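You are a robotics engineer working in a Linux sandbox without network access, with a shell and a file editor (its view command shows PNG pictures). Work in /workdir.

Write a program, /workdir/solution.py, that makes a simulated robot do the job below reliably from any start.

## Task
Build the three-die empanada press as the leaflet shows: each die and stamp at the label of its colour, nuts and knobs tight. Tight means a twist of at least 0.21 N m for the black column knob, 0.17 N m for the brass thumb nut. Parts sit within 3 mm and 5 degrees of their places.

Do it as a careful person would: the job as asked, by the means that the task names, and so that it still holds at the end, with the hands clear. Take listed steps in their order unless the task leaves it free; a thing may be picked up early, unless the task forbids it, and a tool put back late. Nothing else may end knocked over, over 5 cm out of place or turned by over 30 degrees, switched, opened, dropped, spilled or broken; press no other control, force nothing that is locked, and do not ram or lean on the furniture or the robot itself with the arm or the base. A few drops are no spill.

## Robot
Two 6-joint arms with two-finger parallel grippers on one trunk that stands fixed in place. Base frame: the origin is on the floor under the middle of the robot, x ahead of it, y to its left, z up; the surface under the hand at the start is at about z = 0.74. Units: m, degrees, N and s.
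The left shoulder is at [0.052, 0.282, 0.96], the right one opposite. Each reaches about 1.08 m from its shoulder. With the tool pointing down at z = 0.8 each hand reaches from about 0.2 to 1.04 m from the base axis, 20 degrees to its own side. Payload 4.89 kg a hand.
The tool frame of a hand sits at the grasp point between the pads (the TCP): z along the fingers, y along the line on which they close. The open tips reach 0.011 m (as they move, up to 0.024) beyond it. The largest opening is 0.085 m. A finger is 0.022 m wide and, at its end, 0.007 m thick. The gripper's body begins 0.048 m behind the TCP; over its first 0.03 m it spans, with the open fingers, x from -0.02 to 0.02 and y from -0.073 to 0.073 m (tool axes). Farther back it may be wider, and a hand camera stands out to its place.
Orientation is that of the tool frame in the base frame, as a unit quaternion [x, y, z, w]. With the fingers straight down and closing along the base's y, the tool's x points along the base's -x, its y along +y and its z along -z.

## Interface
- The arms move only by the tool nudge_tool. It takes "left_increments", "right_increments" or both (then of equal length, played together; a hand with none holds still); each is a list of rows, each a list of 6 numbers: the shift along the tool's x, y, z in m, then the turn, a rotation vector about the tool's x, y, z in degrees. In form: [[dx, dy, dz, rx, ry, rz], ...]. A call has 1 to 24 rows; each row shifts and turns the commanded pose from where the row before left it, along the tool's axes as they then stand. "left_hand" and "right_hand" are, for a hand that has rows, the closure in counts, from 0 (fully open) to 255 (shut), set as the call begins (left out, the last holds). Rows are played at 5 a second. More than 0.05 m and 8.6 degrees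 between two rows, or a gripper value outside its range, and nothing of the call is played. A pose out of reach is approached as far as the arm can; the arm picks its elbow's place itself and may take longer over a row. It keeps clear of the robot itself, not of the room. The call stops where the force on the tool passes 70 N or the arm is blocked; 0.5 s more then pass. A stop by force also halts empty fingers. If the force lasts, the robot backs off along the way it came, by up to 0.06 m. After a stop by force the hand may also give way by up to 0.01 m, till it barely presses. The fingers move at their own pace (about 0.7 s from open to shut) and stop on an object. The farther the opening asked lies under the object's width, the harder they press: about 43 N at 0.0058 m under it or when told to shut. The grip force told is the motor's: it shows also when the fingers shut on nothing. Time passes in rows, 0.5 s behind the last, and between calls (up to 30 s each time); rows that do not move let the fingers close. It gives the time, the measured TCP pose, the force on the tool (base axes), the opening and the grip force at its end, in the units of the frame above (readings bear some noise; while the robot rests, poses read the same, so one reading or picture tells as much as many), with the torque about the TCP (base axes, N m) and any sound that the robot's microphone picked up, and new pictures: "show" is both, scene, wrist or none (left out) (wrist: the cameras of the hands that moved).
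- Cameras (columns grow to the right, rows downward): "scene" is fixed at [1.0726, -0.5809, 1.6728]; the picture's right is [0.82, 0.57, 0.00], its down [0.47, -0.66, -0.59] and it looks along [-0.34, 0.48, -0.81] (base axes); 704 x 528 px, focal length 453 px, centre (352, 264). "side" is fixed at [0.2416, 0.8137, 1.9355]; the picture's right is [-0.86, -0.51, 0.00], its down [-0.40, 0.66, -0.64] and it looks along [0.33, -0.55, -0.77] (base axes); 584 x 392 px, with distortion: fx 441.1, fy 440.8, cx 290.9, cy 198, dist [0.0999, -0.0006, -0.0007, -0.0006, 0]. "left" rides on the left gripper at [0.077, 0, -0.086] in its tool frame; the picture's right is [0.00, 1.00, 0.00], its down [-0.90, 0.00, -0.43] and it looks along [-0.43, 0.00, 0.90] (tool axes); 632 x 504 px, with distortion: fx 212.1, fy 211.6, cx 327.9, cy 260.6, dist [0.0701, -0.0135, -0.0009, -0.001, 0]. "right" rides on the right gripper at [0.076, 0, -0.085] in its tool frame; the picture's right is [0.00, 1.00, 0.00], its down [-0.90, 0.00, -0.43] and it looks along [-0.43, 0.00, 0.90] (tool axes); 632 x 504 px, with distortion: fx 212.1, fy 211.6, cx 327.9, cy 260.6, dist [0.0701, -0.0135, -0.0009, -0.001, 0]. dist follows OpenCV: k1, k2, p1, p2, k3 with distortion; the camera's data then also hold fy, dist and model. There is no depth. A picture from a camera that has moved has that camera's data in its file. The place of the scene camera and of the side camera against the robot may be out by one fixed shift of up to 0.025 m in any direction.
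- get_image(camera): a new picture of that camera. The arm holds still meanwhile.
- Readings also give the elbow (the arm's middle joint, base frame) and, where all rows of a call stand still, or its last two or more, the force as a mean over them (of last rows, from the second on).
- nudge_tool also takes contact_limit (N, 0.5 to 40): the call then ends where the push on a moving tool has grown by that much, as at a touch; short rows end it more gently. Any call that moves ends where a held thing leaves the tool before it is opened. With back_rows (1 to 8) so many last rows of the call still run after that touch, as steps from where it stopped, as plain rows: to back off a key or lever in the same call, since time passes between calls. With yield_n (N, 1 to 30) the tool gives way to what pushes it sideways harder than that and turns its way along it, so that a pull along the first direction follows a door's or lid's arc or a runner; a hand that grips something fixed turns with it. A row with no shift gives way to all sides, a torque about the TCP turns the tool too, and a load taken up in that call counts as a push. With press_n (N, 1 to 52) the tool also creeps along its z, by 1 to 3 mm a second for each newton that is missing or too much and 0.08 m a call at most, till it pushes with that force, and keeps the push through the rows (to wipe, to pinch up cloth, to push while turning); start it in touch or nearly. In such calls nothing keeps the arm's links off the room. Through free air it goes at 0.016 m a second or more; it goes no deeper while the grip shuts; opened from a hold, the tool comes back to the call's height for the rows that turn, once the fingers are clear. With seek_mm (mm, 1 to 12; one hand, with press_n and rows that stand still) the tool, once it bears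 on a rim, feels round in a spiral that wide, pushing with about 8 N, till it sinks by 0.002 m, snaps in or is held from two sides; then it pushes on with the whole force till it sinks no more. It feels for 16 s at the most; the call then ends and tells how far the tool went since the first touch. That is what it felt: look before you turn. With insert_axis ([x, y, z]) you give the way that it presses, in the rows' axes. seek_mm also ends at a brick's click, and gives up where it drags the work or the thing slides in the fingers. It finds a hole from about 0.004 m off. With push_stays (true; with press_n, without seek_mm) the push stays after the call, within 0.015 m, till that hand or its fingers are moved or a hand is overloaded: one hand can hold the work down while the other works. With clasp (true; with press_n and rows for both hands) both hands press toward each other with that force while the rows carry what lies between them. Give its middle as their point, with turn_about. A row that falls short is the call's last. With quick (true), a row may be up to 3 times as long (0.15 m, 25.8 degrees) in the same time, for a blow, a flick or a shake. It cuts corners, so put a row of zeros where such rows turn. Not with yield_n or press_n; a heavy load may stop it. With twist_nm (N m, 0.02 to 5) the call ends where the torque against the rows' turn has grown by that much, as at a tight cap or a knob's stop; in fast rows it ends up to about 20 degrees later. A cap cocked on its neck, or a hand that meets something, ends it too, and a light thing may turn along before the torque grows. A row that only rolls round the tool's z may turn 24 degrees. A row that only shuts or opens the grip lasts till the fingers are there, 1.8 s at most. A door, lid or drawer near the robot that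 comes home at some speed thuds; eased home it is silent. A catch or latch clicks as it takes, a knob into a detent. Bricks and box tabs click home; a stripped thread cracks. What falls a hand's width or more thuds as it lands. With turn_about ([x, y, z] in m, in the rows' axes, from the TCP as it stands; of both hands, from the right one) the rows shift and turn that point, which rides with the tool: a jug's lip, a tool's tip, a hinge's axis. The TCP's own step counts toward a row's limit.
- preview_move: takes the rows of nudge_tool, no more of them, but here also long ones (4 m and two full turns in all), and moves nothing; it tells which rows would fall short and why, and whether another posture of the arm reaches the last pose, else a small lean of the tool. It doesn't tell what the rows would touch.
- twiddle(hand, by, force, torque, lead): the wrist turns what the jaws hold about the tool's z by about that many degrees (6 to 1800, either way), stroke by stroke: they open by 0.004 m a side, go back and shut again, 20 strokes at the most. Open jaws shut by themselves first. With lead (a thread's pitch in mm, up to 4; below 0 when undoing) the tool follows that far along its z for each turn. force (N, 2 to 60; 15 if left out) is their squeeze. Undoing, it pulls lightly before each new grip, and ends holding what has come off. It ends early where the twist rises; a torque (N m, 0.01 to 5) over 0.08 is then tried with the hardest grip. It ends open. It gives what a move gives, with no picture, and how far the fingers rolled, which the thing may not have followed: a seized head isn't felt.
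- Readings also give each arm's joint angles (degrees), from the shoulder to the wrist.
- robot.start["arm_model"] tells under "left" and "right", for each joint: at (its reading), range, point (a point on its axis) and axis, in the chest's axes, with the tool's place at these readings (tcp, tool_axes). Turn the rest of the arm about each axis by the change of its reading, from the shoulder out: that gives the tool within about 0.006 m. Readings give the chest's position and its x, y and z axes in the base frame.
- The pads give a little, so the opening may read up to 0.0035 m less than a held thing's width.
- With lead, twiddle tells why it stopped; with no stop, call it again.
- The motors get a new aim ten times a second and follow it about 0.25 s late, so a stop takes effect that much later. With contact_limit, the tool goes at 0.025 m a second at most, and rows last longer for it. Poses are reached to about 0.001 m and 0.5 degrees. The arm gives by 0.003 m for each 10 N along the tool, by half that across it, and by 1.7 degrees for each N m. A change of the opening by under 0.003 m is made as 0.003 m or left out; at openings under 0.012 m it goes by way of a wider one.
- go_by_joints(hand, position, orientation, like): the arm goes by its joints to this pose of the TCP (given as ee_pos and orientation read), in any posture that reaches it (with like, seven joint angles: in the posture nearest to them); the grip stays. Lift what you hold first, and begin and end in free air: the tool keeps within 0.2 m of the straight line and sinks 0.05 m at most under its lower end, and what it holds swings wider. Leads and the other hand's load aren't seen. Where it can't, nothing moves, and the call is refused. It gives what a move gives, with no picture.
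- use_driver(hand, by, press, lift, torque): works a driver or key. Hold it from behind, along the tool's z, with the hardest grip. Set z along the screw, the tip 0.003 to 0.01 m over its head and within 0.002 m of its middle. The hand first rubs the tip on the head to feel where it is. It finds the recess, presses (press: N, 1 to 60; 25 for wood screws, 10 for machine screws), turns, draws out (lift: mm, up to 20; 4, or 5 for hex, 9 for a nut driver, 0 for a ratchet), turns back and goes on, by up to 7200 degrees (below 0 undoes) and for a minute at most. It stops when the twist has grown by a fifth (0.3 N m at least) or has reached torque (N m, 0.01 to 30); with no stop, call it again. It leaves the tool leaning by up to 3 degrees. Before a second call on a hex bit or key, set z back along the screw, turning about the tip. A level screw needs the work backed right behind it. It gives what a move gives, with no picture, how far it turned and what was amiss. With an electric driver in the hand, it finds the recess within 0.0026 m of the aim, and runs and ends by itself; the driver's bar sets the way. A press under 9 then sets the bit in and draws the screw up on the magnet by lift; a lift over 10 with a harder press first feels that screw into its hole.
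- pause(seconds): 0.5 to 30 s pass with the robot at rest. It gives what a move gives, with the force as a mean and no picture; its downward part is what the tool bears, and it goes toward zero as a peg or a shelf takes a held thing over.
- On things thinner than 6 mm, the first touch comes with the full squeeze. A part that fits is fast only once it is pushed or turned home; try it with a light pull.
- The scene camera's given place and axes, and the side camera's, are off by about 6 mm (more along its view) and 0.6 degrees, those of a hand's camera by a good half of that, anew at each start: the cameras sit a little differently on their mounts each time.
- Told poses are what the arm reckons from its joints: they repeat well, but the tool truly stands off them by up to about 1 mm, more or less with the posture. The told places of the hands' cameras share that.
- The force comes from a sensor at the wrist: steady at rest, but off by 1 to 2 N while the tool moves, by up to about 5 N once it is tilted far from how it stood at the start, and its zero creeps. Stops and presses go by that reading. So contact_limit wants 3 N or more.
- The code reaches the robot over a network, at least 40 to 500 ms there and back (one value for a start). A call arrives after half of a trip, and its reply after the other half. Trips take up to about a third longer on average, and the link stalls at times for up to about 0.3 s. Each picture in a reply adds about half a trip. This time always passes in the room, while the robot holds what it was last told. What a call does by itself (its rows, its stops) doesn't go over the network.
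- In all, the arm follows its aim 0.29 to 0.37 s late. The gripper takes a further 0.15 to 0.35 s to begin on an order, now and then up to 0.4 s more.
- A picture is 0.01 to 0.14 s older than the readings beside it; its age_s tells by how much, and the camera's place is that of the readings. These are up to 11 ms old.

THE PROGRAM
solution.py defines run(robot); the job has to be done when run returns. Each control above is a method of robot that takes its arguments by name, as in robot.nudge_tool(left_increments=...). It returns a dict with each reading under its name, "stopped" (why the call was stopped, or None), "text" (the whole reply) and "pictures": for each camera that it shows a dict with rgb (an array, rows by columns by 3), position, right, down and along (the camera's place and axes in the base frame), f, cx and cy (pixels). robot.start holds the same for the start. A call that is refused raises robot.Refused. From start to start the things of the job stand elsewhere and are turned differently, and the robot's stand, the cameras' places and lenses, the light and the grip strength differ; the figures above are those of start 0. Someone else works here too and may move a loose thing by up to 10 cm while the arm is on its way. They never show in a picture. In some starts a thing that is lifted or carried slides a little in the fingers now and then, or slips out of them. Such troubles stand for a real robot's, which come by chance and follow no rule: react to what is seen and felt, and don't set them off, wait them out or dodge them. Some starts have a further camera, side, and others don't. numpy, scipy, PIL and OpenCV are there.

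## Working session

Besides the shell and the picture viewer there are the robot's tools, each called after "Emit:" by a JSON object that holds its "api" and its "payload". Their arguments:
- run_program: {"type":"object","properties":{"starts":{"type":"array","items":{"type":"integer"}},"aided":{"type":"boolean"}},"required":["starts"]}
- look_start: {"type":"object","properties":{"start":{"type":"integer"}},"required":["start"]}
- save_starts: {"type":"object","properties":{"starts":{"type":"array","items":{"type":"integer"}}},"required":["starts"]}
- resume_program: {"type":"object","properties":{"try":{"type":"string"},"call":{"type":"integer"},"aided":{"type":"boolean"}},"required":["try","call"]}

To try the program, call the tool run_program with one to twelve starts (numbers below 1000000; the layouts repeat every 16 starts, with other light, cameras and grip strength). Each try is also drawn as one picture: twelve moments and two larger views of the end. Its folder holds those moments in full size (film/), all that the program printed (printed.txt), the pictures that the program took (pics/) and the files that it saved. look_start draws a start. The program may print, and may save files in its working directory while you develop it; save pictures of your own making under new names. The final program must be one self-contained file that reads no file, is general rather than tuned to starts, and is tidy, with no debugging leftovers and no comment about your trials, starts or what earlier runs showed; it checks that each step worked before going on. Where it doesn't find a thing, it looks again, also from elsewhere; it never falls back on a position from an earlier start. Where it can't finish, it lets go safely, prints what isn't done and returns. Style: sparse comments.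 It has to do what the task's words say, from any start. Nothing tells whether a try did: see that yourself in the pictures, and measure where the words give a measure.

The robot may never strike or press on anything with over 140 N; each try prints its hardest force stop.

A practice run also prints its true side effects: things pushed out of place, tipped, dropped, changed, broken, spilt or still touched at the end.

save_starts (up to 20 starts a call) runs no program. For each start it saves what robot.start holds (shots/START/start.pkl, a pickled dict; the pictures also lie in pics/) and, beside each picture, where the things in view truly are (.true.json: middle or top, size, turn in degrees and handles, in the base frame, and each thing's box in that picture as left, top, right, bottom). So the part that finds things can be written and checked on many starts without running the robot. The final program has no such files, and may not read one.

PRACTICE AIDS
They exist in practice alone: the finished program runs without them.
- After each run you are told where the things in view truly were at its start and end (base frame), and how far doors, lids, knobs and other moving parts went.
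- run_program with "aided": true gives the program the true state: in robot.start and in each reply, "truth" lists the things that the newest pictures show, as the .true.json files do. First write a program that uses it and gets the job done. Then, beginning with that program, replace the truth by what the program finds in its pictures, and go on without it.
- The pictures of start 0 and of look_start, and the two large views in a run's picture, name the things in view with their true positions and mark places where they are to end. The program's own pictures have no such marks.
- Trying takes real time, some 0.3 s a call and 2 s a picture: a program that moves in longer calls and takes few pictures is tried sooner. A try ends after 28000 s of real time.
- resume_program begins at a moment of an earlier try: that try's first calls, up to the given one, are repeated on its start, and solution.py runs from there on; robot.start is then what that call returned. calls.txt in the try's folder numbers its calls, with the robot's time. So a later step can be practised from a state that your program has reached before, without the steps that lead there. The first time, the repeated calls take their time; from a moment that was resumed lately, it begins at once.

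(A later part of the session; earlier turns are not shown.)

```bash
cd /workdir; cat src/c_x_strays.py src/d_arm.py
```

```text
# ---------------------------------------------------------------- finding a part that may lie any way up

# What the prisms of a part look like, where that is not its flavour's colour.
LOOKS = {'collar': ['orange'], 'nut': ['yellow', 'yellow'], 'bar': ['blue'], 'pad': ['white'], 'spring': ['dark'],
         'knob': ['dark', 'yellow'], 'platen': ['white'], 'base': ['teal']}
# The tilts at which a part comes to rest on a level top.
RESTS = {'knob': (0, 47.5, 90, 180), 'nut': (0, 50, 90, 180), 'stamp': (0, 74, 180), 'die': (0, 90, 180)}
REVERSIBLE = ('spring', 'collar', 'pad', 'bar')


def ramp(value, none, full):
    return np.clip((value - none) / (full - none), 0, 1)


def looks(part):
    return [part.colour] if part.colour else LOOKS.get(part.kind, [])


def likeness(tint, look):
    light, vivid = tint[..., 0], np.hypot(tint[..., 1], tint[..., 2])
    if look == 'white':
        return ramp(vivid, 0.32, 0.24) * ramp(tint[..., 1] + tint[..., 2], 0.06, 0.13) * ramp(light, -0.75, -0.5)
    if look == 'dark':
        return ramp(light, -0.3, -0.6) * ramp(vivid, 0.36, 0.26) * ramp(tint[..., 1], -0.12, -0.04)
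    if look == 'blue':
        return ramp(hue_off(tint, look), 60, 40) * ramp(vivid, 0.1, 0.2)
    return ramp(hue_off(tint, look), 26, 17) * ramp(vivid, 0.2, 0.4)


def grown(mask, pixels):
    return cv2.dilate(np.float32(mask), np.ones((2 * pixels + 1,) * 2, np.uint8))


def depth_in(parts, points):
    return -min(prism.distance(apply(inverse(p.T), points)).min() for p in parts for prism in p.shape.prisms)


def canonical(kind, T):
    """The same pose with a reversible part the right way up, and a round one's y axis level."""
    shape = SHAPES[kind]
    if kind in REVERSIBLE and T[2, 2] < 0:
        T = T @ pose(UP * shape.height, ry(180))
    if not shape.period:
        T = pose(T[:3, 3], rz(math.degrees(math.atan2(T[1, 2], T[0, 2]))) @ ry(tilt_of(T)))
    return T


def attitudes(kind):
    """Orientations to try for a part: those in which it rests on a level top, and some in which it leans."""
    shape = SHAPES[kind]
    if not shape.period:
        return np.array([rz(yaw) @ ry(tilt) for tilt in {25, 60, *RESTS.get(kind, (0, 90))}
                         for yaw in (range(0, 360, 20) if tilt % 180 else [0])])
    faces = [np.eye(3), rx(90), rx(-90), ry(90), rx(30), rx(-30), ry(25), ry(-25)] + [rx(180)] * (kind == 'die')
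    return np.array([rz(yaw) @ face for face in faces for yaw in np.arange(0, shape.period, 0.5 / shape.radius)])


class Evidence:
    """What one view says about a part: which pixels look like it, and which of them the known parts explain."""

    def __init__(self, view, part, known, room):
        self.view, tint = view, view.tint(view.image)
        self.likes = {look: np.float32(likeness(tint, look)) for look in looks(part)}
        self.like = self.likes[looks(part)[0]]
        if part.kind == 'spring':
            self.like[:] = cv2.morphologyEx(self.like, cv2.MORPH_CLOSE, cv2.getStructuringElement(cv2.MORPH_ELLIPSE, (11, 11)))
        if part.kind == 'knob':
            self.likes['yellow'] *= cv2.blur(self.like, (31, 31)) > 0.2
            self.like = np.maximum(self.like, grown(self.likes['yellow'], 1))
        self.range, alike = np.full(view.free.shape, np.inf, np.float32), np.zeros(view.free.shape, bool)
        for other in known:
            for prism, look in itertools.zip_longest(other.shape.prisms, looks(other)):
                depth = view.depth(prism, other.T)
                same = look == looks(part)[0] or look is None and (other.kind == 'leaflet' or looks(part)[0] in ('dark', 'white'))
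                alike[depth < self.range] = same
                self.range = np.minimum(self.range, depth)
        for label, flavour in zip(LABELS, room.flavours):
            if flavour == looks(part)[0]:
                alike |= view.depth(Prism(label / MM, 18, 19), room.base.T) < self.range
        off_table = np.isinf(np.minimum(self.range, view.depth(Prism(room.bench / MM, -1, 0), pose(UP * room.table))))
        self.telling = view.free * (1 - 0.8 * grown(alike | off_table, 2) * (self.like > 0.3))

    def at(self, points):
        """How much an image of points looks like the part, and what weight that has."""
        q = cv2.transform(np.float32(points), np.float32(inverse(self.view.camera)[:3]))
        uv = self.view.pixels(q)
        in_front = np.linalg.norm(q, axis=-1) < sample(np.minimum(self.range, 9), uv) + 3 * MM
        return sample(self.like, uv), sample(self.telling, uv) * in_front

    def overlap(self, part, T):
        """For each of the part's looks: the areas that its picture at this pose shares with, and covers with, it."""
        depths = np.array([self.view.depth(prism, T) for prism in part.shape.prisms])
        nearest = depths.min(0)
        around = grown(np.isfinite(nearest), 5) * self.telling * ~(self.range < np.minimum(nearest, nearest.min() + 0.02) - 3 * MM)
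        areas = []
        for look, like in self.likes.items():
            mask = np.any([np.isfinite(d) & (d == nearest) for d, own in zip(depths, looks(part)) if own == look], 0)
            areas.append([(np.minimum(like, mask) * around).sum(), (np.maximum(like, mask) * around).sum()])
        return np.array(areas)


class Search:
    """Looks for one part among the known ones, by its colour and its edges in several views at once."""

    def __init__(self, part, room):
        self.part, self.room, self.known = part, room, room.others(part)
        self.shape, self.evidence = WHOLE.get(part.kind, part.shape), {}

    def study(self, views):
        for view in views:
            if view not in self.evidence:
                self.evidence[view] = Evidence(view, self.part, self.known, self.room)
        return [self.evidence[view] for view in views]

    def agreement(self, views, points):
        """How well the views agree that the points lie in the part."""
        likes, weights = np.array([evidence.at(points) for evidence in self.study(views)]).swapaxes(0, 1)
        total = weights.sum(0)
        return ((likes * weights).sum(0) / (total + 0.15)) ** 3 * ramp(total, 1.0, 1.6)

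    def spots(self, views, low, high, count):
        """Where the part may be, best first."""
        cell, found = 3 * MM, []
        xs, ys = (np.arange(a, b, cell) for a, b in zip(low, high))
        for z in np.arange(6, 125, 7) * MM:
            points = np.stack(np.broadcast_arrays(xs[None], ys[:, None], self.room.table + z), -1)
            agreed = self.agreement(views, points)
            merit = cv2.GaussianBlur(agreed, (0, 0), 5.5 * MM / cell)
            merit -= 0.8 * cv2.GaussianBlur(agreed, (0, 0), (min(self.shape.radius, 0.04) + 0.016) / cell)
            peaks = (merit >= grown(merit, 2)) & (merit > 0.1)
            found += zip(merit[peaks] - 0.5 * z, points[peaks])
        chosen = []
        for merit, point in sorted(found, key=lambda f: -f[0]):
            if len(chosen) < count and all(np.linalg.norm(point - c[1]) > 0.025 + self.shape.radius for c in chosen):
                if inside(self.room.bench, point) > -0.01 and depth_in(self.known, [point]) < 3 * MM:
                    chosen.append((merit, point))
        return chosen

    def seeds(self, views, near):
        """Poses in which the part fills the space that the views leave for it."""
        shape, table, skin = self.shape, self.room.table, self.part.shape.skin
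        cell, reach = 1.5 * MM + shape.radius / 60, shape.radius * (2 if shape.period else 1) + shape.height / 2 + 0.015
        low = np.r_[near[:2] - reach, max(table, near[2] - 0.05)]
        grid = np.stack(np.meshgrid(*map(np.arange, low, near + [reach, reach, 0.05], [cell] * 3), indexing='ij'), -1)
        hull = self.agreement(views, grid.reshape(len(grid), -1, 3)).reshape(grid.shape[:3])
        smooth = gaussian_filter(hull, 6 * MM / cell)
        for other in self.known:
            if depth_in([other], [near]) > -1.5 * reach:
                points = apply(inverse(other.T), grid.reshape(-1, 3))
                hull.flat[np.any([prism.distance(points) < 0 for prism in other.shape.prisms], 0)] = -1
        signs, middle = np.repeat([1 / len(skin), -0.6 / len(skin)], len(skin)), skin[:, :3].mean(0)
        probes = np.vstack([skin[:, :3] - 2 * MM * skin[:, 3:], skin[:, :3] + 3 * MM * skin[:, 3:]]) - middle

        def merit(R, p):
            at = np.einsum('nij,mj->nmi', R, probes) + p[:, None]
            values = map_coordinates(hull, ((at - low) / cell).reshape(-1, 3).T, order=1).reshape(at.shape[:2])
            values[:, len(skin):].clip(0, None, values[:, len(skin):])
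            return values @ signs - 30 * np.maximum(table - (R[:, 2] @ (shape.corners - middle).T).min(1) - p[:, 2], 0)

        patches = label_patches(smooth > 0.55 * smooth.max())[0]
        core = patches == patches.flat[(smooth * np.exp(-((grid - near) ** 2).sum(-1) / reach ** 2)).argmax()]
        R = attitudes(self.part.kind)
        p = np.tile(grid[core].mean(0), (len(R), 1))
        dice, values = np.random.default_rng(0), merit(R, p)
        for spread in np.geomspace(1, 0.12, 60):
            turns = Rotation.from_rotvec(dice.normal(0, spread * min(0.03, MM / shape.radius), p.shape))
            other = turns.as_matrix() @ R, p + dice.normal(0, 3 * MM * spread, p.shape)
            trial = merit(*other)
            better = trial > values
            R[better], p[better], values[better] = other[0][better], other[1][better], trial[better]
        best = np.argsort(-values)[:12 if shape.radius > 0.02 or self.part.kind == 'spring' else 40]
        return [canonical(self.part.kind, pose(p[k] - R[k] @ middle, R[k])) for k in best]

    def rate(self, views, T, share):
        both, either = sum(evidence.overlap(self.part, T) for evidence in self.study(views)).T
        overlap = (both + 0.02 * either.sum() * (np.arange(len(both)) > 0)) / (either + 0.02 * either.sum() + 1)
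        corners = apply(T, self.shape.edges[:, :3])
        sunk = max(self.room.table - corners[:, 2].min(), depth_in(self.known, corners))
        resting = min(abs(tilt_of(T) - tilt) for tilt in RESTS.get(self.part.kind, (0, 90))) < 6
        return share + overlap.mean() + 0.1 * resting - 0.2 * ramp(abs(sunk), 2 * MM, 6 * MM), share, overlap, sunk

    def identify(self, views, near, guesses=()):
        """The best pose near a spot, and its merit."""
        seeds = [*guesses, *self.seeds(views, near)]
        if self.part.kind == 'stamp':
            seeds += [T @ pose(R=rz(a)) for T in seeds if abs(T[2, 2]) > 0.9 for a in (30, 60)]
        if self.part.kind == 'bar':
            seeds = [T @ pose([x, 0, 0]) for T in seeds[:len(guesses) + 2] for x in np.arange(-60, 61, 6) * MM]
        spread, fits = leeway((3, 3, 3), (8, 8, 8)), []
        for T, share, _ in sorted((fit(self.shape, T, views, spread, self.known, (5, 3)) for T in seeds), key=lambda f: -f[1]):
            if len(fits) < 8 and all(np.abs(T - other)[:3, [0, 2] if self.shape.period else 2].max() > 0.15 for other, _ in fits):
                fits.append((T, fit(self.shape, T, views, spread, self.known, (3, 2, 1.5))))
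        return sorted(((*self.rate(views, T, share), canonical(self.part.kind, T)) for _, (T, share, _) in fits), key=lambda r: -r[0])

# ---------------------------------------------------------------- moving an arm

SHUT, WIDE = 0.0, 0.085


class Dropped(Failed):
    """The part has left the fingers."""


class Link:
    """The robot and its latest reply."""

    def __init__(self, robot):
        self.robot, self.reply = robot, robot.start

    def call(self, control, **arguments):
        try:
            self.reply = getattr(self.robot, control)(**arguments)
        except self.robot.Refused as refusal:
            raise Failed(f'the robot refused a move ({refusal})')
        return self.reply


class Arm:
    def __init__(self, link, name):
        self.link, self.name, self.side = link, name, 1 if name == 'left' else -1
        self.mount = np.zeros(6)
        self.frames = {}
        self.flipped = self.parked = False
        self.aim = self.tool
        self.held = self.in_hand = self.held_width = None

    def read(self, key):
        return self.link.reply[f'{self.name}_{key}']

    @property
    def tool(self):
        return pose(self.read('ee_pos'), Rotation.from_quat(self.read('orientation')).as_matrix())

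    @property
    def opening(self):
        return float(np.clip(self.read('grip_width'), SHUT, WIDE))

    @property
    def force(self):
        return np.array(self.link.reply.get(f'{self.name}_mean force') or self.read('wrist_force'))

    def joints(self, T):
        return joints_for(self.side, T, self.flipped)

    def view(self):
        return View(self.link.reply['pictures'][self.name], self.tool, self.opening, self.mount)

    def play(self, poses, opening=None, rest=0, look=False, **options):
        """Moves through the poses, after setting the grip. Returns why it stopped early, if it did."""
        step, turn = (0.09, 20) if options.get('quick') else (0.046, 8.5)
        path = [self.aim] * (1 if opening is None else 2)
        for T in poses:
            path += between(path[-1], T, step, turn)
        path += [path[-1]] * max(rest, 2 * look, 2 - len(path))
        if opening is not None:
            options[f'{self.name}_hand'] = counts(opening)
        self.parked = False
        for first in range(0, len(path) - 1, 24):
            piece = path[first:first + 25]
            steps = [inverse(a) @ b for a, b in zip(piece, piece[1:])]
            rows = [np.round(np.r_[s[:3, 3], np.degrees(rotvec(s[:3, :3]))], 7).tolist() for s in steps]
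            if look and first + 25 >= len(path):
                options['show'] = 'wrist'
            stopped = self.link.call('nudge_tool', **{f'{self.name}_increments': rows}, **options)['stopped']
            self.aim = piece[-1]
            if stopped:
                self.aim = self.nearest(piece)
            if 'press_n' in options or self.distance(self.aim) > 12 * MM:
                self.aim = self.tool
                if not stopped and 'press_n' not in options:
                    stopped = 'the hand fell short of its aim'
            if self.held:
                self.check_grip(stopped)
            if stopped:
                return stopped
        return None

    def check_grip(self, stopped):
        if 'left the tool' in (stopped or '') or self.opening < min(self.held_width - 5 * MM, 0.6 * self.held_width):
            part, self.held = self.held, None
            part.T, part.lost = self.tool @ self.in_hand, True
            raise Dropped(f'the {part} slipped out of the {self.name} hand')

    def distance(self, T):
        off = inverse(T) @ self.tool
        return np.linalg.norm(off[:3, 3]) + 0.1 * np.linalg.norm(rotvec(off[:3, :3]))

    def nearest(self, path):
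        a, b = min(zip(path, path[1:]), key=lambda ends: self.distance(ends[0]) + self.distance(ends[1]))
        return min([a] + between(a, b, max(0.2 * MM, np.linalg.norm((b - a)[:3, 3]) / 30), 0.3), key=self.distance)

    def move(self, poses, **options):
        """A move through free air; returns the view at its end where one is asked for."""
        stopped = self.play(poses, **options)
        if stopped:
            raise Failed(f'the {self.name} arm was stopped: {stopped}')
        return self.view() if options.get('look') else None

    def trim(self, gain=1.0):
        """Takes the present error off the next move, so that it is the measured pose that ends at the goal."""
        error = self.tool @ inverse(self.aim)
        self.aim = pose(self.aim[:3, 3] + gain * (self.tool - self.aim)[:3, 3],
                        from_rotvec(gain * rotvec(error[:3, :3])) @ self.aim[:3, :3])

    def trimmed(self, goal, gain=1.0):
        self.trim(gain)
        return goal

    def feel(self, goal, limit=5.0, step=3 * MM, **options):
        """Goes straight to the goal unless it touches something. Returns whether it touched."""
        return self.play(between(self.aim, goal, step, 2), contact_limit=limit, **options) is not None

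    def down_axis(self):
        return np.round(self.aim[:3, :3].T @ -UP, 5).tolist()

    def change_wrist(self, T, flipped):
        q = joints_for(self.side, T, flipped)
        if q is None:
            raise Failed('no posture for turning the wrist over')
        self.link.call('go_by_joints', hand=self.name, position=T[:3, 3].tolist(),
                       orientation=Rotation.from_matrix(T[:3, :3]).as_quat().tolist(), like=q.tolist())
        self.flipped, self.aim, self.parked = self.read('joint angles')[5] < 0, self.tool, False
        if self.flipped != flipped or self.distance(T) > 10 * MM:
            raise Failed('the wrist did not turn over')
```

```bash
cd /workdir; cat src/e_plan.py
```

```text
# ---------------------------------------------------------------- planning

ALL_ROUND = tuple(range(-180, 180, 15))
ACROSS_STUD = (60, 75, 85, 95, 105, 120, -60, -75, -85, -95, -105, -120)
# Per kind: where the pads meet (x, y), the height of their lowest corner, the width there (all mm),
# and the headings of the hand against the part.
GRIPS = {
    'die': [((0, -6), 10, 76, (90, -90)), ((0, 0), 6, 48, (0, 180))],
    'pad': [((-1, 5.8), 6, 51.8, (77, -103)), ((1, 5.8), 6, 51.8, (103, -77)), ((0, 0), 2.5, 26.8, (0, 180))],
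    'spring': [((0, 0), 33, 22, ALL_ROUND)],
    'platen': [((x, 0), 22, 5.7, ACROSS_STUD) for x in (-40, 40)],
    'collar': [((0, 0), 1.5, 26, ALL_ROUND)],
    'knob': [((0, 0), 7, 32, ALL_ROUND)],
    'stamp': [((0, 0), 23.5, 28, ALL_ROUND)],
    'bar': [((x, 0), 1.5, 24, (0, 180)) for x in (-60, 60, 0)],
    'nut': [((0, 0), 5, 24, ALL_ROUND)],
}
SHALLOW_DIE_GRIP = [((0, -4), 14, 76, (90,))]
# The lean and spin of the hand, and what they cost: the camera sees best from above the part.
STANCES = ((45, 180, 0), (35, 180, 0.1), (52, 180, 0.5), (22, 180, 0.6), (10, 180, 0.9),
           (0, 0, 1.0), (15, 0, 1.2), (30, 0, 1.5), (47, 0, 2.5))
OUTLOOKS = ((45, 180), (22, 180), (0, 0), (18, 0), (35, 0), (30, 90), (30, -90))
CAMERA = np.array([0.0765, 0, -0.0855])


def pads_at(point, heading, lean, spin, width):
    """The tool pose that has the pads' lowest corner level with the point, and the point between them."""
    R, lying = tool_axes(heading, lean, spin), tool_axes(heading, lean, 0)
    corner = tip_reach(width) * R[:, 2] + 11 * MM * lying[:, 0]
    back = 11 * MM * max(0.0, 1 - lean / 45) * rz(heading)[:, 0]
    return pose(np.asarray(point) - back - corner, R)


class Grip:
    """A way for one arm to hold a part: G is the tool's pose in the part's frame."""

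    def __init__(self, arm, G, width, cost, family=None, heading=0):
        self.arm, self.G, self.width, self.cost, self.family, self.heading = arm, G, width, cost, family, heading
        self.opening = min(WIDE, width + 14 * MM)


def grips_of(arms, table):
    return [Grip(arm, pads_at(np.r_[xy, z] * MM, heading, lean, spin, width * MM), width * MM, cost,
                 (arm.name, tuple(np.round(rz(-heading)[:2, :2] @ xy)), z, lean, spin), heading)
            for arm in arms for xy, z, width, headings in table for lean, spin, cost in STANCES
            for heading in headings]


class Room:
    """What stands where, and which poses and ways are free."""

    def __init__(self, arms):
        self.arms, self.parts, self.base, self.table = arms, [], None, TABLE_Z
        self.bench, self.spots, self.leaflets, self.blocker = None, [], [], None

    def others(self, *parts):
        held = [arm.held for arm in self.arms]
        return [p for p in self.parts + self.leaflets + [self.base] if p and p not in parts and p not in held and not p.lost]

    def mark_bench(self, bench, leaflet):
        """Lays out spots for regripping, well inside the table's outline."""
        grid = np.mgrid[BENCH_LOW[0]:self.base.T[0, 3]:0.03, BENCH_LOW[1]:BENCH_HIGH[1]:0.03].reshape(2, -1).T
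        self.spots = [xy for xy in grid if inside(bench, xy) > 0.06]
        self.bench, self.leaflets = bench, [leaflet]

    def gap(self, balls, parts):
        """The least distance from the balls to these parts and to the leaflet behind the base."""
        gap = 1.0
        low = (balls[:, :3] - balls[:, 3:]).min(0)
        high = (balls[:, :3] + balls[:, 3:]).max(0)
        for part in parts:
            reach = part.shape.radius + part.shape.height + 0.03
            if (part.T[:3, 3] < low - reach).any() or (part.T[:3, 3] > high + reach).any():
                continue
            points = apply(inverse(part.T), balls[:, :3])
            for prism in part.shape.prisms:
                near = (np.maximum(prism.low - points, points - prism.high).max(1) - balls[:, 3]) < 0.03
                if near.any():
                    gap = min(gap, (prism.distance(points[near]) - balls[near, 3]).min())
        if self.blocker is not None:
            gap = min(gap, (cdist(balls[:, :3], self.blocker[:, :3]) - balls[:, 3:] - self.blocker[:, 3]).min())
        return gap

    def body(self, arm, T, q, opening):
        hand = hand_balls(round(opening / MM))
        return np.c_[apply(T, hand[:, :3]), hand[:, 3]], arm_at(arm.side, q)[1]

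    def block_with(self, arm):
        """Makes this arm, as it stands, an obstacle for the other one."""
        hand, links = self.body(arm, arm.aim, arm.read('joint angles'), arm.opening)
        balls = [hand[:3], hand[3::5] + [0, 0, 0, 3 * MM], links]
        if arm.held:
            balls.append(with_z(apply(arm.aim, self.load(arm.held, arm.in_hand)), 0))
        self.blocker = np.vstack(balls)

    def free(self, arm, T, opening, parts, margin, floor=0.0, load=None):
        """The joint angles for this pose, if the arm and its load keep the margin from the parts there."""
        q = arm.joints(T)
        if q is None:
            return None
        hand, links = self.body(arm, T, q, opening)
        if load is not None:
            hand = np.vstack([hand, np.c_[apply(T, load), np.zeros(len(load))]])
        if (hand[:, 2] - hand[:, 3]).min() < self.table + floor or (links[:, 2] - links[:, 3]).min() < self.table + 0.012:
            return None
        return q if self.gap(hand, parts) > margin and self.gap(links, parts) > max(margin, 4 * MM) else None

    def load(self, part, in_hand):
        return apply(in_hand, np.vstack([part.shape.edges[:, :3], part.shape.corners])) if part else None

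    def way(self, arm, start, goal, opening, part=None, in_hand=None):
        """Poses that lead up from the start, across, and down to the goal, as low as is safe."""
        parts, load = self.others(part), self.load(part, in_hand)
        floor = 0.07 if any(p.lost for p in self.parts) else 0.02
        for height in np.arange(min(start[2, 3], goal[2, 3]), 1.13, 0.02):
            a, b = (shifted(T, UP * max(0, height - T[2, 3])) for T in (start, goal))
            qa, qb = (self.free(arm, T, opening, parts, 0.014, floor, load) for T in (a, b))
            if qa is None or qb is None:
                continue
            for path in self.crossings(arm, a, b, qa, qb, part is not None):
                if all(self.free(arm, T, opening, parts, 0.014, floor, load) is not None for T in path):
                    return (between(start, a, 0.025, 8) + [a] + path[(len(path) + 1) % 2::2] + [b]
                            + between(b, goal, 0.02, 8))
        return None

    def crossings(self, arm, a, b, qa, qb, loaded):
        """Ways from a to b: straight with the load kept level, or else by the joints."""
        turn = b[:3, :3] @ a[:3, :3].T
        if loaded and turn[2, 2] > 0.97:
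            for yaw in sorted((yaw_of(turn) + k for k in (-360, 0, 360)), key=abs)[:2]:
                rest = rotvec(rz(-yaw) @ turn)
                n = math.ceil(max(np.linalg.norm((b - a)[:3, 3]) / 0.021, abs(yaw) / 4, 1))
                path = [pose(a[:3, 3] + (b - a)[:3, 3] * f, rz(yaw * f) @ from_rotvec(rest * f) @ a[:3, :3])
                        for f in np.arange(1, n + 1) / n]
                q = [qa] + [arm.joints(T) for T in path]
                if all(j is not None for j in q) and np.abs(np.diff(q, axis=0)).max() < 30:
                    yield path
                    return
        else:
            turning = np.linalg.norm((qb - qa)[[0, 5, 6]]) + abs((qb - qa) @ [0, 1, 0, 1, -1, 0, 0])
            reach = np.linalg.norm((b - a)[:3, 3]) / (0.021 if loaded else 0.03)
            n = math.ceil(max(reach, turning / (4 if loaded else 9), 1))
            yield [arm_at(arm.side, qa + (qb - qa) * k / n)[0] for k in range(1, n + 1)]

    def rated(self, grips, T, part, margin, lift=0.0):
        """Those grips that can take or leave the part at this pose, cheapest first, with their cost."""
        parts, options = self.others(part), []
        for grip in grips:
            tool = shifted(T @ grip.G, UP * lift)
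            q = grip.arm.joints(tool)
            if q is not None and grip.arm.joints(shifted(tool, UP * 0.06)) is not None:
                strain = max(0, 35 - q[3]) / 15 + max(0, abs(q[6]) - 167) / 5 + abs(q[5] - 90) / 90
                options.append((grip.cost + strain, grip, tool))
        for cost, grip, tool in sorted(options, key=lambda o: o[0]):
            if all(self.free(grip.arm, tool, w, parts, margin) is not None for w in (grip.opening, grip.width)):
                yield cost, grip

    def carries(self, part, grip, source, target):
        return self.way(grip.arm, source @ grip.G, target @ grip.G, grip.width, part, inverse(grip.G)) is not None

    def finals(self, part, seat):
        return list(self.rated(grips_of(seat.arms, seat.grips), seat.T, part, 0.4 * MM, seat.release))

    def plan(self, part, seat):
        """A grip for the part, the pose to bring it to, and whether that is its seat or a spot for regripping."""
        finals = self.finals(part, seat)
        if not finals:
            raise Failed(f'no hand reaches the place of the {part}')
        table = GRIPS[part.kind] + [g for g in seat.grips if g not in GRIPS[part.kind]]
        takes = list(self.rated(grips_of(self.arms, table), part.T, part,
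                                0.4 * MM if part.T[2, 3] > self.table + 0.01 else 4 * MM))
        pairs = []
        for (cost, take), (more, final) in itertools.product(takes, finals):
            twist = final.heading - take.heading
            if take.family == final.family and (not seat.period or twist % seat.period == 0):
                target = seat.T @ pose(R=rz(twist))
                pairs.append((cost + 2 * more + abs(wrap(yaw_of(target) - yaw_of(part.T))) / 150, take, target))
        for _, take, target in sorted(pairs, key=lambda p: p[0])[:40]:
            if self.carries(part, take, part.T, shifted(target, UP * (seat.entry + 6 * MM))):
                return take, target, True
        return (*self.regrip(part, seat, takes, finals), False)

    def vacant(self, part, near):
        """Level poses of the part on bare table, nearest first."""
        for xy in sorted(self.spots, key=lambda xy: np.linalg.norm(xy - near)):
            yield pose(np.r_[xy, self.table])

    def has_room(self, part, T):
        trial = Part(part.kind, T)
        on_table = all(inside(self.bench, xy) > 0.015 for xy in trial.corners)
        return on_table and not any(clash(trial, other, 0.02) for other in self.others(part))

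    def regrip(self, part, seat, takes, finals):
        by_arm = [[f for _, f in finals if f.arm is arm][:4] for arm in self.arms]
        finals = [f for _, f in finals if any(f in group for group in by_arm)]
        takes = sorted(takes, key=lambda t: t[0] + 1.5 * t[1].family[3] / 45)
        takes = [t for _, t in takes]
        near = (part.T[:2, 3] + seat.T[:2, 3]) / 2 - [0.08, 0]
        tried = 0
        for spot in self.vacant(part, near):
            for final, swing in itertools.product(finals, (0, 20, -20, 40, -40)):
                T = spot @ pose(R=rz(yaw_of(seat.T) + swing))
                if not self.has_room(part, T) or not list(self.rated([final], T, part, 10 * MM)):
                    continue
                if not self.carries(part, final, T, shifted(seat.T, UP * (seat.entry + 6 * MM))):
                    continue
                tried += 1
                for twist in np.arange(0, 360, seat.period or 45):
                    there = T @ pose(R=rz(twist))
                    for _, take in itertools.islice(self.rated(takes[:60], there, part, 6 * MM), 4):
                        if self.carries(part, take, part.T, there):
                            return take, there
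                if tried > 60:
                    break
        raise Failed(f'no way to take the {part}')

    def viewpoints(self, arm, centre, size, count=5):
        """Tool poses from which the camera sees a spot from as many sides as it can, and how far they spread."""
        parts, options = self.others(), []
        for heading, (lean, spin) in itertools.product(range(-180, 180, 30), OUTLOOKS):
            for rise in np.arange(0, 0.13, 0.03):
                T = pose(centre + UP * (0.055 + size + rise), tool_axes(heading, lean, spin))
                q, eye = arm.joints(T), apply(T, CAMERA)
                if q is None or q[3] < 20 or arm.joints(shifted(T, UP * 0.06)) is None:
                    break
                if self.free(arm, T, WIDE, parts, 0.016, centre[2] - self.table + 0.03) is not None:
                    if not hidden([centre + UP * 8 * MM], eye, parts).any():
                        options.append(((eye - centre) / np.linalg.norm(eye - centre), 2 * rise, q[6], T))
                    break
        chosen, spread = [], 0.0
        while options and len(chosen) < count:
            merits = [min((np.linalg.norm(d - c[0]) for c in chosen), default=d[2]) - cost for d, cost, _, _ in options]
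            spread += max(merits)
            chosen.append(options.pop(int(np.argmax(merits))))
        return [c[3] for c in sorted(chosen, key=lambda c: c[2])], spread

    def stroke(self, part, T):
        """The longest clockwise run of grips with which a hand can turn the part at this pose."""
        _, z, width, _ = GRIPS[part.kind][0]
        best, parts = (0, []), self.others(part)
        for arm, (lean, spin, _) in itertools.product(self.arms, STANCES):
            run, last = [], None
            for heading in range(180, -540, -8):
                grip = Grip(arm, pads_at([0, 0, (z + 1.5) * MM], heading, lean, spin, width * MM), width * MM, 0)
                q = arm.joints(T @ grip.G)
                if (q is None or q[3] < 22 or abs(q[6]) > 170 or arm.joints(shifted(T @ grip.G, UP * 0.05)) is None
                        or self.free(arm, T @ grip.G, grip.opening, parts, 2.5 * MM) is None):
                    run = []
                    continue
                if run and np.abs(q - last).max() > 20:
                    run = []
                run, last = run + [grip], q
                merit = min(len(run), 32) * (1 - lean / 200) - arm.parked
                if merit > best[0]:
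                    best = merit, run
        if len(best[1]) < 4:
            raise Failed(f'no hand can turn the {part}')
        return best[1]


class Seat:
    """Where a part goes. All heights (mm) are above the seat: where the part meets its guides (entry),
    where it is surely in them (sure), and where the fingers have to let go of it (release)."""

    def __init__(self, room, kind, support, xyz, entry, sure, release=0.0, slack=1.8, period=0, grips=None):
        self.kind, self.support, self.local = kind, support, pose(xyz)
        self.T = room.base.T @ self.local
        self.entry, self.sure, self.release, self.slack = (h * MM for h in (entry, sure, release, slack))
        self.period = period
        self.grips, self.arms = grips or GRIPS[kind], room.arms
```

```bash
cd /workdir; cat src/f_job.py
```

```text
# ---------------------------------------------------------------- handling parts

class Handler:
    """Looks for parts, takes them and puts them into their seats."""

    def __init__(self, robot):
        self.link = Link(robot)
        self.arms = [Arm(self.link, 'left'), Arm(self.link, 'right')]
        self.room = Room(self.arms)
        self.flavours = None

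    def note(self, *words):
        pass

    def partner(self, arm):
        return self.arms[arm is self.arms[0]]

    def go(self, arm, goal, opening=None, alone=True, **options):
        """Moves to a pose by a free way; the last stretch is felt for where it passes close to something."""
        room = self.room
        if alone:
            self.park(self.partner(arm))
        arm.trim()
        path = self.route(arm, goal, max(arm.opening, opening or 0))
        width, load = arm.opening if opening is None else opening, room.load(arm.held, arm.in_hand)
        close = []
        while len(path) > 1 and room.free(arm, path[-1], width, room.others(), 8 * MM, 8 * MM, load) is None:
            close.insert(0, path.pop())
        if not close:
            return arm.move(path, opening=opening, quick=not arm.held, **options)
        arm.move(path, opening=opening, quick=not arm.held)
        return arm.move(close, contact_limit=9, **options)

    def route(self, arm, goal, opening):
        """A free way to the goal; if there is no direct one, the hand is drawn in towards the shoulder first."""
        def drawn_in(T):
            inwards = (shoulder(arm.side) - T[:3, 3]) * [1, 1, 0]
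            return shifted(T, 0.12 * inwards / np.linalg.norm(inwards) + 0.05 * UP)

        first, last = drawn_in(arm.aim), drawn_in(goal)
        detours = [[], [first], [last], [first, last]]
        if not arm.held and not arm.flipped:
            detours += [[self.resting(arm)], [first, self.resting(arm), last]]
        for detour in detours:
            stops = [arm.aim, *detour, goal]
            legs = [self.room.way(arm, a, b, opening, arm.held, arm.in_hand) for a, b in zip(stops, stops[1:])]
            if all(legs):
                return sum(legs, [])
        raise Failed(f'no free way for the {arm.name} arm')

    def resting(self, arm):
        q = joints_for(arm.side, pose([0.47, 0.68 * arm.side, 1.08], tool_axes(40 * arm.side, 10, 0)))
        q[6] = np.clip(arm.read('joint angles')[6], -165, 165)
        return arm_at(arm.side, q)[0]

    def park(self, arm):
        if not arm.parked:
            self.go(arm, self.resting(arm), alone=False)
            arm.parked = True

    def look_from(self, arm, point, heading, lean, spin, **options):
        """A view from about this pose, or None where the arm cannot get there."""
        for swing in (0, 10, 20, -10, 30, -20):
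            T = pose(point, tool_axes(heading + swing * arm.side, lean, spin))
            if self.room.free(arm, T, WIDE, self.room.others(), 0.015, 0.022) is not None:
                return self.go(arm, T, WIDE if arm.opening < 0.08 else None, look=True, **options)
        return None

    def look_around(self, centre, size):
        options = [(*self.room.viewpoints(arm, centre, size), arm) for arm in self.arms]
        poses, _, arm = max(options, key=lambda o: o[1] - 0.3 * o[2].parked)
        views = []
        for T in poses:
            with contextlib.suppress(Failed):
                views.append(self.go(arm, T, WIDE if arm.opening < 0.08 else None, look=True))
        return views

    # ------------------------------------------------------------ survey

    def survey(self):
        room, views = self.room, {arm: [] for arm in self.arms}
        room.table, room.base, room.parts, room.leaflets = TABLE_Z + 0.055, None, [], []
        for arm in self.arms:
            arm.mount[:] = 0

        def look(arm, *where, **options):
            view = self.look_from(arm, *where, **options)
            if view:
                views[arm].append(view)

        def all_views():
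            return [view for arm in self.arms for view in views[arm]]

        for x, lean in ((0.72, 12), (0.8, 25)):
            for arm, y in itertools.product(self.arms, (0.2, 0.48)):
                look(arm, [x, 0.03 + y * arm.side, 1.0], 0, lean, 0, alone=False)
                arm.parked = True
            found = find_base(all_views(), TABLE_Z)
            if found:
                break
        else:
            raise Failed('the base of the press is not in sight')
        base, self.flavours = found
        room.base = Part('base', base, fitted=True)
        room.leaflets = [Part('leaflet', base @ pose([x, 0.08, 0]) @ SIDEWAYS) for x in (-0.12, 0.12)]
        facing = yaw_of(base) + 90
        for arm in self.arms:
            for across, back, z, heading, lean, spin in (
                    (0.06, 0.07, 0.14, 0, 25, 0), (0.11, 0.04, 0.16, 0, 20, -90), (0.08, 0.11, 0.105, 10, 45, 180),
                    (-0.04, 0.12, 0.105, -8, 45, 180)):
                look(arm, apply(base, [-across * arm.side, -back, z]), facing + heading * arm.side, lean,
                     spin * arm.side)
            near = Plane(views[arm][2:], base[2, 3] + SHAPES['base'].top, base[:2, 3] - 0.2, base[:2, 3] + 0.2)
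            room.base.T = rough = calibrate(views[arm], find_labels(near, base)[1], self.flavours, 5 * MM)
            spots = apply(rough, [[x * arm.side, -0.018, SHAPES['base'].top] for x in STATIONS[1::-1]])
            felt = shifted(rough, UP * self.touch(arm, spots, 6 * MM))
            self.note('rough', rough[:3, 3] / MM, (felt - rough)[2, 3] / MM)
            for y in (0.2, 0.46):
                look(arm, [base[0, 3] - 0.27, 0.03 + y * arm.side, 0.97], 15 * arm.side, 25, 180)
            arm.parked = True
            arm.frames['base'] = calibrate(views[arm], felt, self.flavours, 0)
            self.note('cal', arm.name, arm.frames['base'][:3, 3] / MM, yaw_of(arm.frames['base']),
                      arm.mount[:3] / MM, np.degrees(arm.mount[3:]))
        a, b = (arm.frames['base'] for arm in self.arms)
        room.base.T = between(a, b, 1, 90)[0]
        room.base.T[:3, 3] = (a + b)[:3, 3] / 2
        room.table = room.base.T[2, 3]
        room.mark_bench(*find_bench(all_views(), room.base.T))
        room.parts = detect(STOCK, all_views(), room.table, room.others())
        for x, y in ((0.62, 0.33), (0.82, 0.42), (0.66, 0.08), (0.62, 0.55)):
            missing = self.missing()
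            if not missing:
                break
            self.note('missing', missing)
            for arm in self.arms:
                look(arm, [x, 0.03 + y * arm.side, 0.93], 10 * arm.side, 35, 180)
            room.parts += detect(missing, all_views(), room.table, room.others())
        for arm in self.arms:
            arm.parked = False

    def missing(self):
        left = {kind: count - sum(p.kind == kind for p in self.room.parts) for kind, count in STOCK.items()}
        return {kind: count for kind, count in left.items() if count}

    # ------------------------------------------------------------ keeping track

    def still_there(self, part, views, reaches=(7, 4, 2.5, 1.5)):
        """Updates the pose of a loose part. Returns whether it lies about where it was."""
        T, share, count = fit(part.shape, part.T, views, lying_freely(part.shape), self.room.others(part), reaches)
        self.note('refit', part, (T - part.T)[:2, 3] / MM, wrap(yaw_of(T) - yaw_of(part.T)), share, count)
        part.lost = share < 0.5 or (share < 0.75 and not could_be(part.kind, tint_of(part.shape, T, views)))
        stayed = not part.lost and apart(T, part.T) < 5 * MM and abs(wrap(yaw_of(T) - yaw_of(part.T))) < 6
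        part.squared &= stayed
        if not part.lost:
            part.T = T
        return stayed

    def neighbours_stayed(self, part, view):
        """Whether the loose parts around this one are still where the plan took them to be."""
        stayed = True
        for other in self.room.others(part):
            if other.fitted or other.lost or apart(other.T, part.T) > 0.17 + other.shape.radius / 2:
                continue
            points = apply(other.T, np.vstack([other.shape.face, other.shape.corners]))
            if view.shows(points, self.room.others(other)).mean() < 0.85:
                continue
            share = fit(other.shape, other.T, [view], leeway((3, 3, 0), (0, 0, 2 * bool(other.shape.period))),
                        self.room.others(other))[1]
            if share < 0.36:
                self.note('neighbour', other, share)
                was = other.T
                with contextlib.suppress(Failed):
                    self.find_again(other)
                stayed = False
                other.lost = other.T is was
        return stayed

    def read_shank(self, part):
        """Finds how the square shank under a stamp's head is turned."""
        arm = self.arms[int(part.T[1, 3] < 0)]
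        views = [self.look_from(arm, part.T[:3, 3] + 0.062 * UP, heading * arm.side, 35, 0)
                 for heading in (-40, -12, 16)]
        views = [view for view in views if view]
        if not self.still_there(part, views) and part.lost:
            return
        spread = leeway((0.4, 0.4, 0.4), (0, 0, 8))
        fits = [fit(SHAPES['shank'], part.T @ pose(R=rz(a)), views, spread, self.room.others(part), (2.5, 1.5, 1.5))
                for a in range(0, 90, 9)]
        T = pose(part.T[:3, 3], max(fits, key=lambda f: f[1])[0][:3, :3])
        T, share, count = fit(SHAPES['shank'], T, views, spread, self.room.others(part), (1.5, 1.5, 1.5))
        self.note('shank', part, wrap(yaw_of(T), 90), share, count)
        if share < 0.35:
            raise Failed(f'the shank of the {part} cannot be made out')
        part.T, part.squared = pose(part.T[:3, 3], T[:3, :3]), True

    def find_again(self, part):
        """Looks for a part that is not where it was, first nearby and then all over the table."""
        room, centre, views = self.room, part.T[:2, 3].copy(), []
        known = room.others(part)
        sides = sorted(self.arms, key=lambda a: -a.side * centre[1])
        x, y = min(max(centre[0] - 0.16, 0.55), 0.82), centre[1]
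        nearby = [(sides[0], x, y + dy) for dy in (0, 0.13, -0.13)]
        far = [(arm, x, 0.03 + y * arm.side) for arm in sides for x, y in ((0.6, 0.12), (0.8, 0.3), (0.6, 0.48))]
        for k, (arm, x, y) in enumerate(nearby + far):
            view = self.look_from(arm, [x, y, 0.96], 10 * arm.side, 25, 180)
            if view is None:
                continue
            views.append(view)
            low, high = (centre - 0.22, centre + 0.22) if k < len(nearby) else (BENCH_LOW, BENCH_HIGH)
            for other in detect({part.kind: STOCK[part.kind]}, views, room.table, known, low, high):
                if other.colour == part.colour:
                    self.note('found', part, other.T[:2, 3], other.info)
                    part.T, part.lost, part.squared = other.T, False, False
                    return
        raise Failed(f'the {part} is not in sight')

    def check_hold(self, arm, view):
        """Measures how the part sits in the fingers. Returns whether that is about as it was taken to."""
        part = arm.held
        T = view.tool @ arm.in_hand
        closing = view.tool[:3, 1]
        axes = rz(math.degrees(math.atan2(closing[1], closing[0])) - 90)
        twist = {'pad': 3, 'platen': 2}.get(part.kind, 0.3 if part.shape.period else 0)
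        spread = leeway((3, 0.4, 1.5), (0.5, 2, twist))
        seen, share, count = fit(part.shape, T, [view], spread, close=True, axes=axes)
        first = share
        if share < 0.56:
            pads = apply(view.tool, UP * (tip_reach(arm.opening) - 8 * MM))
            tilts = (0, -5, 5, -11, 11) if part.shape.period else (0,)
            turns = {'pad': (0, -8, 8), 'platen': np.arange(-18, 19, 1.5)}.get(part.kind, (0,))
            for x, tilt, turn in itertools.product((0, -4, 4, -8, 8) if len(turns) < 4 else (0,), tilts, turns):
                seed = moved(T, leeway((x, 0, 0), (0, tilt, turn)), pads, axes)
                other = fit(part.shape, seed, [view], spread, close=True, axes=axes)
                if other[1] > max(share, first + 0.15) and other[2] > 0.6 * count:
                    seen, share = other[:2]
        self.note('hold', part, (seen - T)[:3, 3] @ axes / MM, np.degrees(rotvec((seen @ inverse(T))[:3, :3])) @ axes,
                  first, share, count)
        if share < 0.35 and count > 12:
            raise Failed(f'the {part} does not sit in the fingers as it should')
        if share < 0.45:
            return True
        if tilt_of(seen) < 2.5:
            seen = turned(seen, rz(yaw_of(seen)) @ seen[:3, :3].T, apply(seen, part.shape.centre))
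        arm.in_hand = inverse(view.tool) @ seen
        return np.linalg.norm(apply(seen, part.shape.corners) - apply(T, part.shape.corners), axis=1).max() < 5 * MM

    # ------------------------------------------------------------ taking and leaving

    def take(self, part, seat):
        """Brings the part into a hand that can reach the seat. Returns that arm and the part's target pose."""
        for _ in range(8):
            if part.lost:
                self.find_again(part)
            if part.kind == 'stamp' and not part.squared:
                self.read_shank(part)
                if part.lost:
                    continue
            grip, target, direct = self.room.plan(part, seat)
            arm = grip.arm
            self.note('plan', part, grip.family, grip.heading, 'direct' if direct else target[:2, 3])
            view = self.go(arm, self.viewpoint(part, grip), WIDE, look=True)
            if not self.still_there(part, [view]) or not self.neighbours_stayed(part, view):
                continue
            self.grasp(part, grip)
            if direct:
                return arm, target
            self.set_down(arm, target)
        raise Failed(f'the {part} could not be taken')

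    def viewpoint(self, part, grip):
        """A pose over the grip, stood up where the camera would otherwise see the part from the side."""
        T = shifted(part.T @ grip.G, UP * 0.045)
        if T[2, 0] < -0.1:
            upright = T @ pose(R=ry(-math.degrees(math.asin(T[2, 0]))))
            if self.room.free(grip.arm, upright, WIDE, self.room.others(), 0.01) is not None:
                return upright
        return T

    def grasp(self, part, grip):
        arm, goal = grip.arm, part.T @ grip.G
        top = part.T[2, 3] + part.shape.height
        ready = shifted(goal, UP * np.clip(top - goal[2, 3] + 0.032, 0.012, 0.04))
        arm.move([shifted(goal, UP * 0.045), ready], opening=grip.opening)
        if arm.feel(arm.trimmed(goal), 6, 4.5 * MM) and arm.tool[2, 3] > goal[2, 3] + 3 * MM:
            arm.move([shifted(goal, UP * 0.05)])
            raise Failed(f'the fingers met something above the {part}')
        arm.move([], opening=SHUT)
        self.note('grasp', part, (arm.tool - goal)[:3, 3] / MM, arm.opening / MM, arm.read('finger_force'))
        if not -4 * MM < arm.opening - grip.width < 2.5 * MM or arm.opening < 2 * MM:
            arm.move([shifted(goal, UP * 0.05)], opening=grip.opening)
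            raise Failed(f'the fingers missed the {part}')
        arm.held, arm.held_width, arm.in_hand = part, arm.opening, inverse(arm.tool) @ part.T
        arm.in_hand[1, 3] = inverse(grip.G)[1, 3]

    def let_go(self, arm, rise=0.04, **options):
        part, arm.held = arm.held, None
        part.T = arm.tool @ arm.in_hand
        return arm.move(between(arm.aim, shifted(arm.aim, UP * rise), 0.015, 8),
                        opening=min(WIDE, arm.held_width + 10 * MM), **options)

    def set_down(self, arm, T):
        part, goal = arm.held, T @ inverse(arm.in_hand)
        self.go(arm, shifted(goal, UP * 0.016))
        arm.feel(shifted(goal, -UP * 2 * MM), 4, 2 * MM)
        self.let_go(arm)
        part.T, part.squared = pose(np.r_[part.T[:2, 3], self.room.table], rz(yaw_of(part.T))), False

    def put_aside(self, arm):
        """Stands the held part on the nearest free spot of the table."""
        room, part, now = self.room, arm.held, arm.tool @ arm.in_hand
        grip = Grip(arm, inverse(arm.in_hand), arm.held_width, 0)
        for spot, swing in itertools.product(room.vacant(part, now[:2, 3]), (0, 25, -25, 50, -50)):
            T = spot @ pose(R=rz(yaw_of(now) + swing))
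            if room.has_room(part, T) and list(room.rated([grip], T, part, 8 * MM, 3 * MM)):
                if room.carries(part, grip, now, T):
                    return self.set_down(arm, T)
        raise Failed(f'there is no spot for the {part}')

    def locate_platen(self, arm, views, doubt):
        """Measures where the platen, which has play on its columns, sits as this arm reckons it."""
        platen = next(p for p in self.room.parts if p.kind == 'platen')
        T = arm.frames.get('platen', arm.frames['base']) @ pose(UP * PLATEN_Z)
        others = self.room.others(platen)
        if arm.held:
            others.append(Part(arm.held.kind, views[0].tool @ arm.in_hand))
        seen, share, count = fit(platen.shape, T, views, leeway((doubt, doubt, doubt / 3), (0, 0, doubt / 3)), others,
                                 (2.5, 1.5, 1.5))
        self.note('platen', arm.name, (seen - T)[:3, 3] / MM, wrap(yaw_of(seen) - yaw_of(T)), share, count)
        arm.frames['platen'] = (seen if share > 0.5 and count > 40 else T) @ pose(-UP * PLATEN_Z)

    def insert(self, arm, seat, planned):
        """Lowers the held part into its seat. Returns the seat as this arm reckons it."""
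        part = arm.held

        def target():
            return arm.frames[seat.support] @ inverse(self.room.base.T) @ planned

        def above(height):
            return shifted(target() @ inverse(arm.in_hand), UP * height)

        for search in (4, 7):
            view = self.go(arm, above(seat.entry + 12 * MM), look=not arm.flipped)
            for _ in range(3):
                if not view or self.check_hold(arm, view):
                    break
                if self.room.free(arm, above(seat.release + 2 * MM), arm.opening, self.room.others(), 0) is None:
                    raise Failed(f'the {part} has slid too far in the fingers')
                view = arm.move(between(arm.aim, above(seat.entry + 12 * MM), 3 * MM, 1), look=True)
            if view and seat.support == 'platen':
                self.locate_platen(arm, [view], 0.5)
            arm.move([arm.trimmed(above(seat.entry + 5 * MM))], contact_limit=9)
            if apart(arm.tool, arm.aim) > 0.35 * MM:
                arm.move([arm.trimmed(above(seat.entry + 3 * MM), 0.7)])
            arm.trim(0.5)
            if self.sink(arm, seat, target(), search) < seat.sure:
                return target()
            arm.move([above(seat.entry + 12 * MM)])
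        raise Failed(f'the {part} did not go in')

    def sink(self, arm, seat, target, search):
        """Goes down, and feels for the way in where the part stands on a rim. Returns the gap that is left."""
        def gap():
            return (arm.tool @ arm.in_hand - target)[2, 3]

        before, seeks = 1.0, 0
        while gap() > seat.release + seat.slack and seeks < 2:
            sinking, before = gap() < before - 1.5 * MM, gap()
            if sinking and not seat.entry - 1.5 * MM < before < seat.entry + MM:
                goal = shifted(arm.aim, -UP * (before - (seat.release or -1.5 * MM)))
                arm.feel(goal, 5, (4 if before > 0.025 else 2) * MM)
                self.note('down', gap() / MM, (arm.tool @ arm.in_hand - target)[:2, 3] / MM, arm.force)
            else:
                arm.play([], rest=2, press_n=8, seek_mm=search, insert_axis=arm.down_axis())
                self.note('seek', gap() / MM, (arm.tool @ arm.in_hand - target)[:2, 3] / MM, arm.force)
                seeks += 1
        return gap()

    def sits(self, part, target, view):
        """Whether the picture shows the part at the target."""
        spread = leeway((2, 2, 3), (3, 3, 3 if part.shape.period else 0))
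        T, share, count = fit(part.shape, target, [view], spread, self.room.others(part))
        self.note('inspect', part, (T - target)[:3, 3] / MM, tilt_of(T), wrap(yaw_of(T) - yaw_of(target)), share, count)
        return share > 0.45 and apart(T, target) < 4.5 * MM and tilt_of(T) < 5

    def confirm(self, arm, part, target, view=None):
        """Makes sure that a part sits in its place, looking from elsewhere too; if not, it counts as lost."""
        if view and self.sits(part, target, view):
            return
        for swing in (20, -20):
            view = self.look_from(arm, target[:3, 3] + UP * (part.shape.height + 0.05),
                                  yaw_of(self.room.base.T) + 90 + swing, 45, 180)
            if view and self.sits(part, target, view):
                return
        part.fitted, part.lost = False, True
        raise Failed(f'the {part} is not in its place')

    def touch(self, arm, points, doubt=3 * MM, force=4):
        """Presses on one of the points with the shut finger tips. Returns how far above it they came to rest."""
        options, depth = [], doubt + force * 0.9 * MM
        for point, swing, (lean, spin, cost) in itertools.product(points, range(-60, 61, 10), STANCES):
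            goal = pads_at(point, swing, lean, spin, SHUT)
            q = arm.joints(shifted(goal, -UP * depth))
            if q is not None and q[3] > 15:
                strain = max(0, 35 - q[3]) / 15 + np.abs(q - arm.read('joint angles')).max() / 60
                options.append((cost + strain, goal))
        for _, goal in sorted(options, key=lambda o: o[0]):
            if self.room.free(arm, shifted(goal, UP * 0.01), SHUT, self.room.others(), 7.5 * MM, -1) is not None:
                break
        else:
            raise Failed('the finger tips cannot get to the spot')
        self.go(arm, shifted(goal, UP * (doubt + 8 * MM)), SHUT)
        if not arm.feel(shifted(goal, -UP * depth), force, 2 * MM, rest=1):
            arm.move([shifted(goal, UP * 0.03)])
            raise Failed('the finger tips felt nothing')
        height = arm.tool[2, 3] - goal[2, 3]
        self.note('touch', height / MM, arm.force)
        arm.move([shifted(goal, UP * 0.03)])
        return height
```

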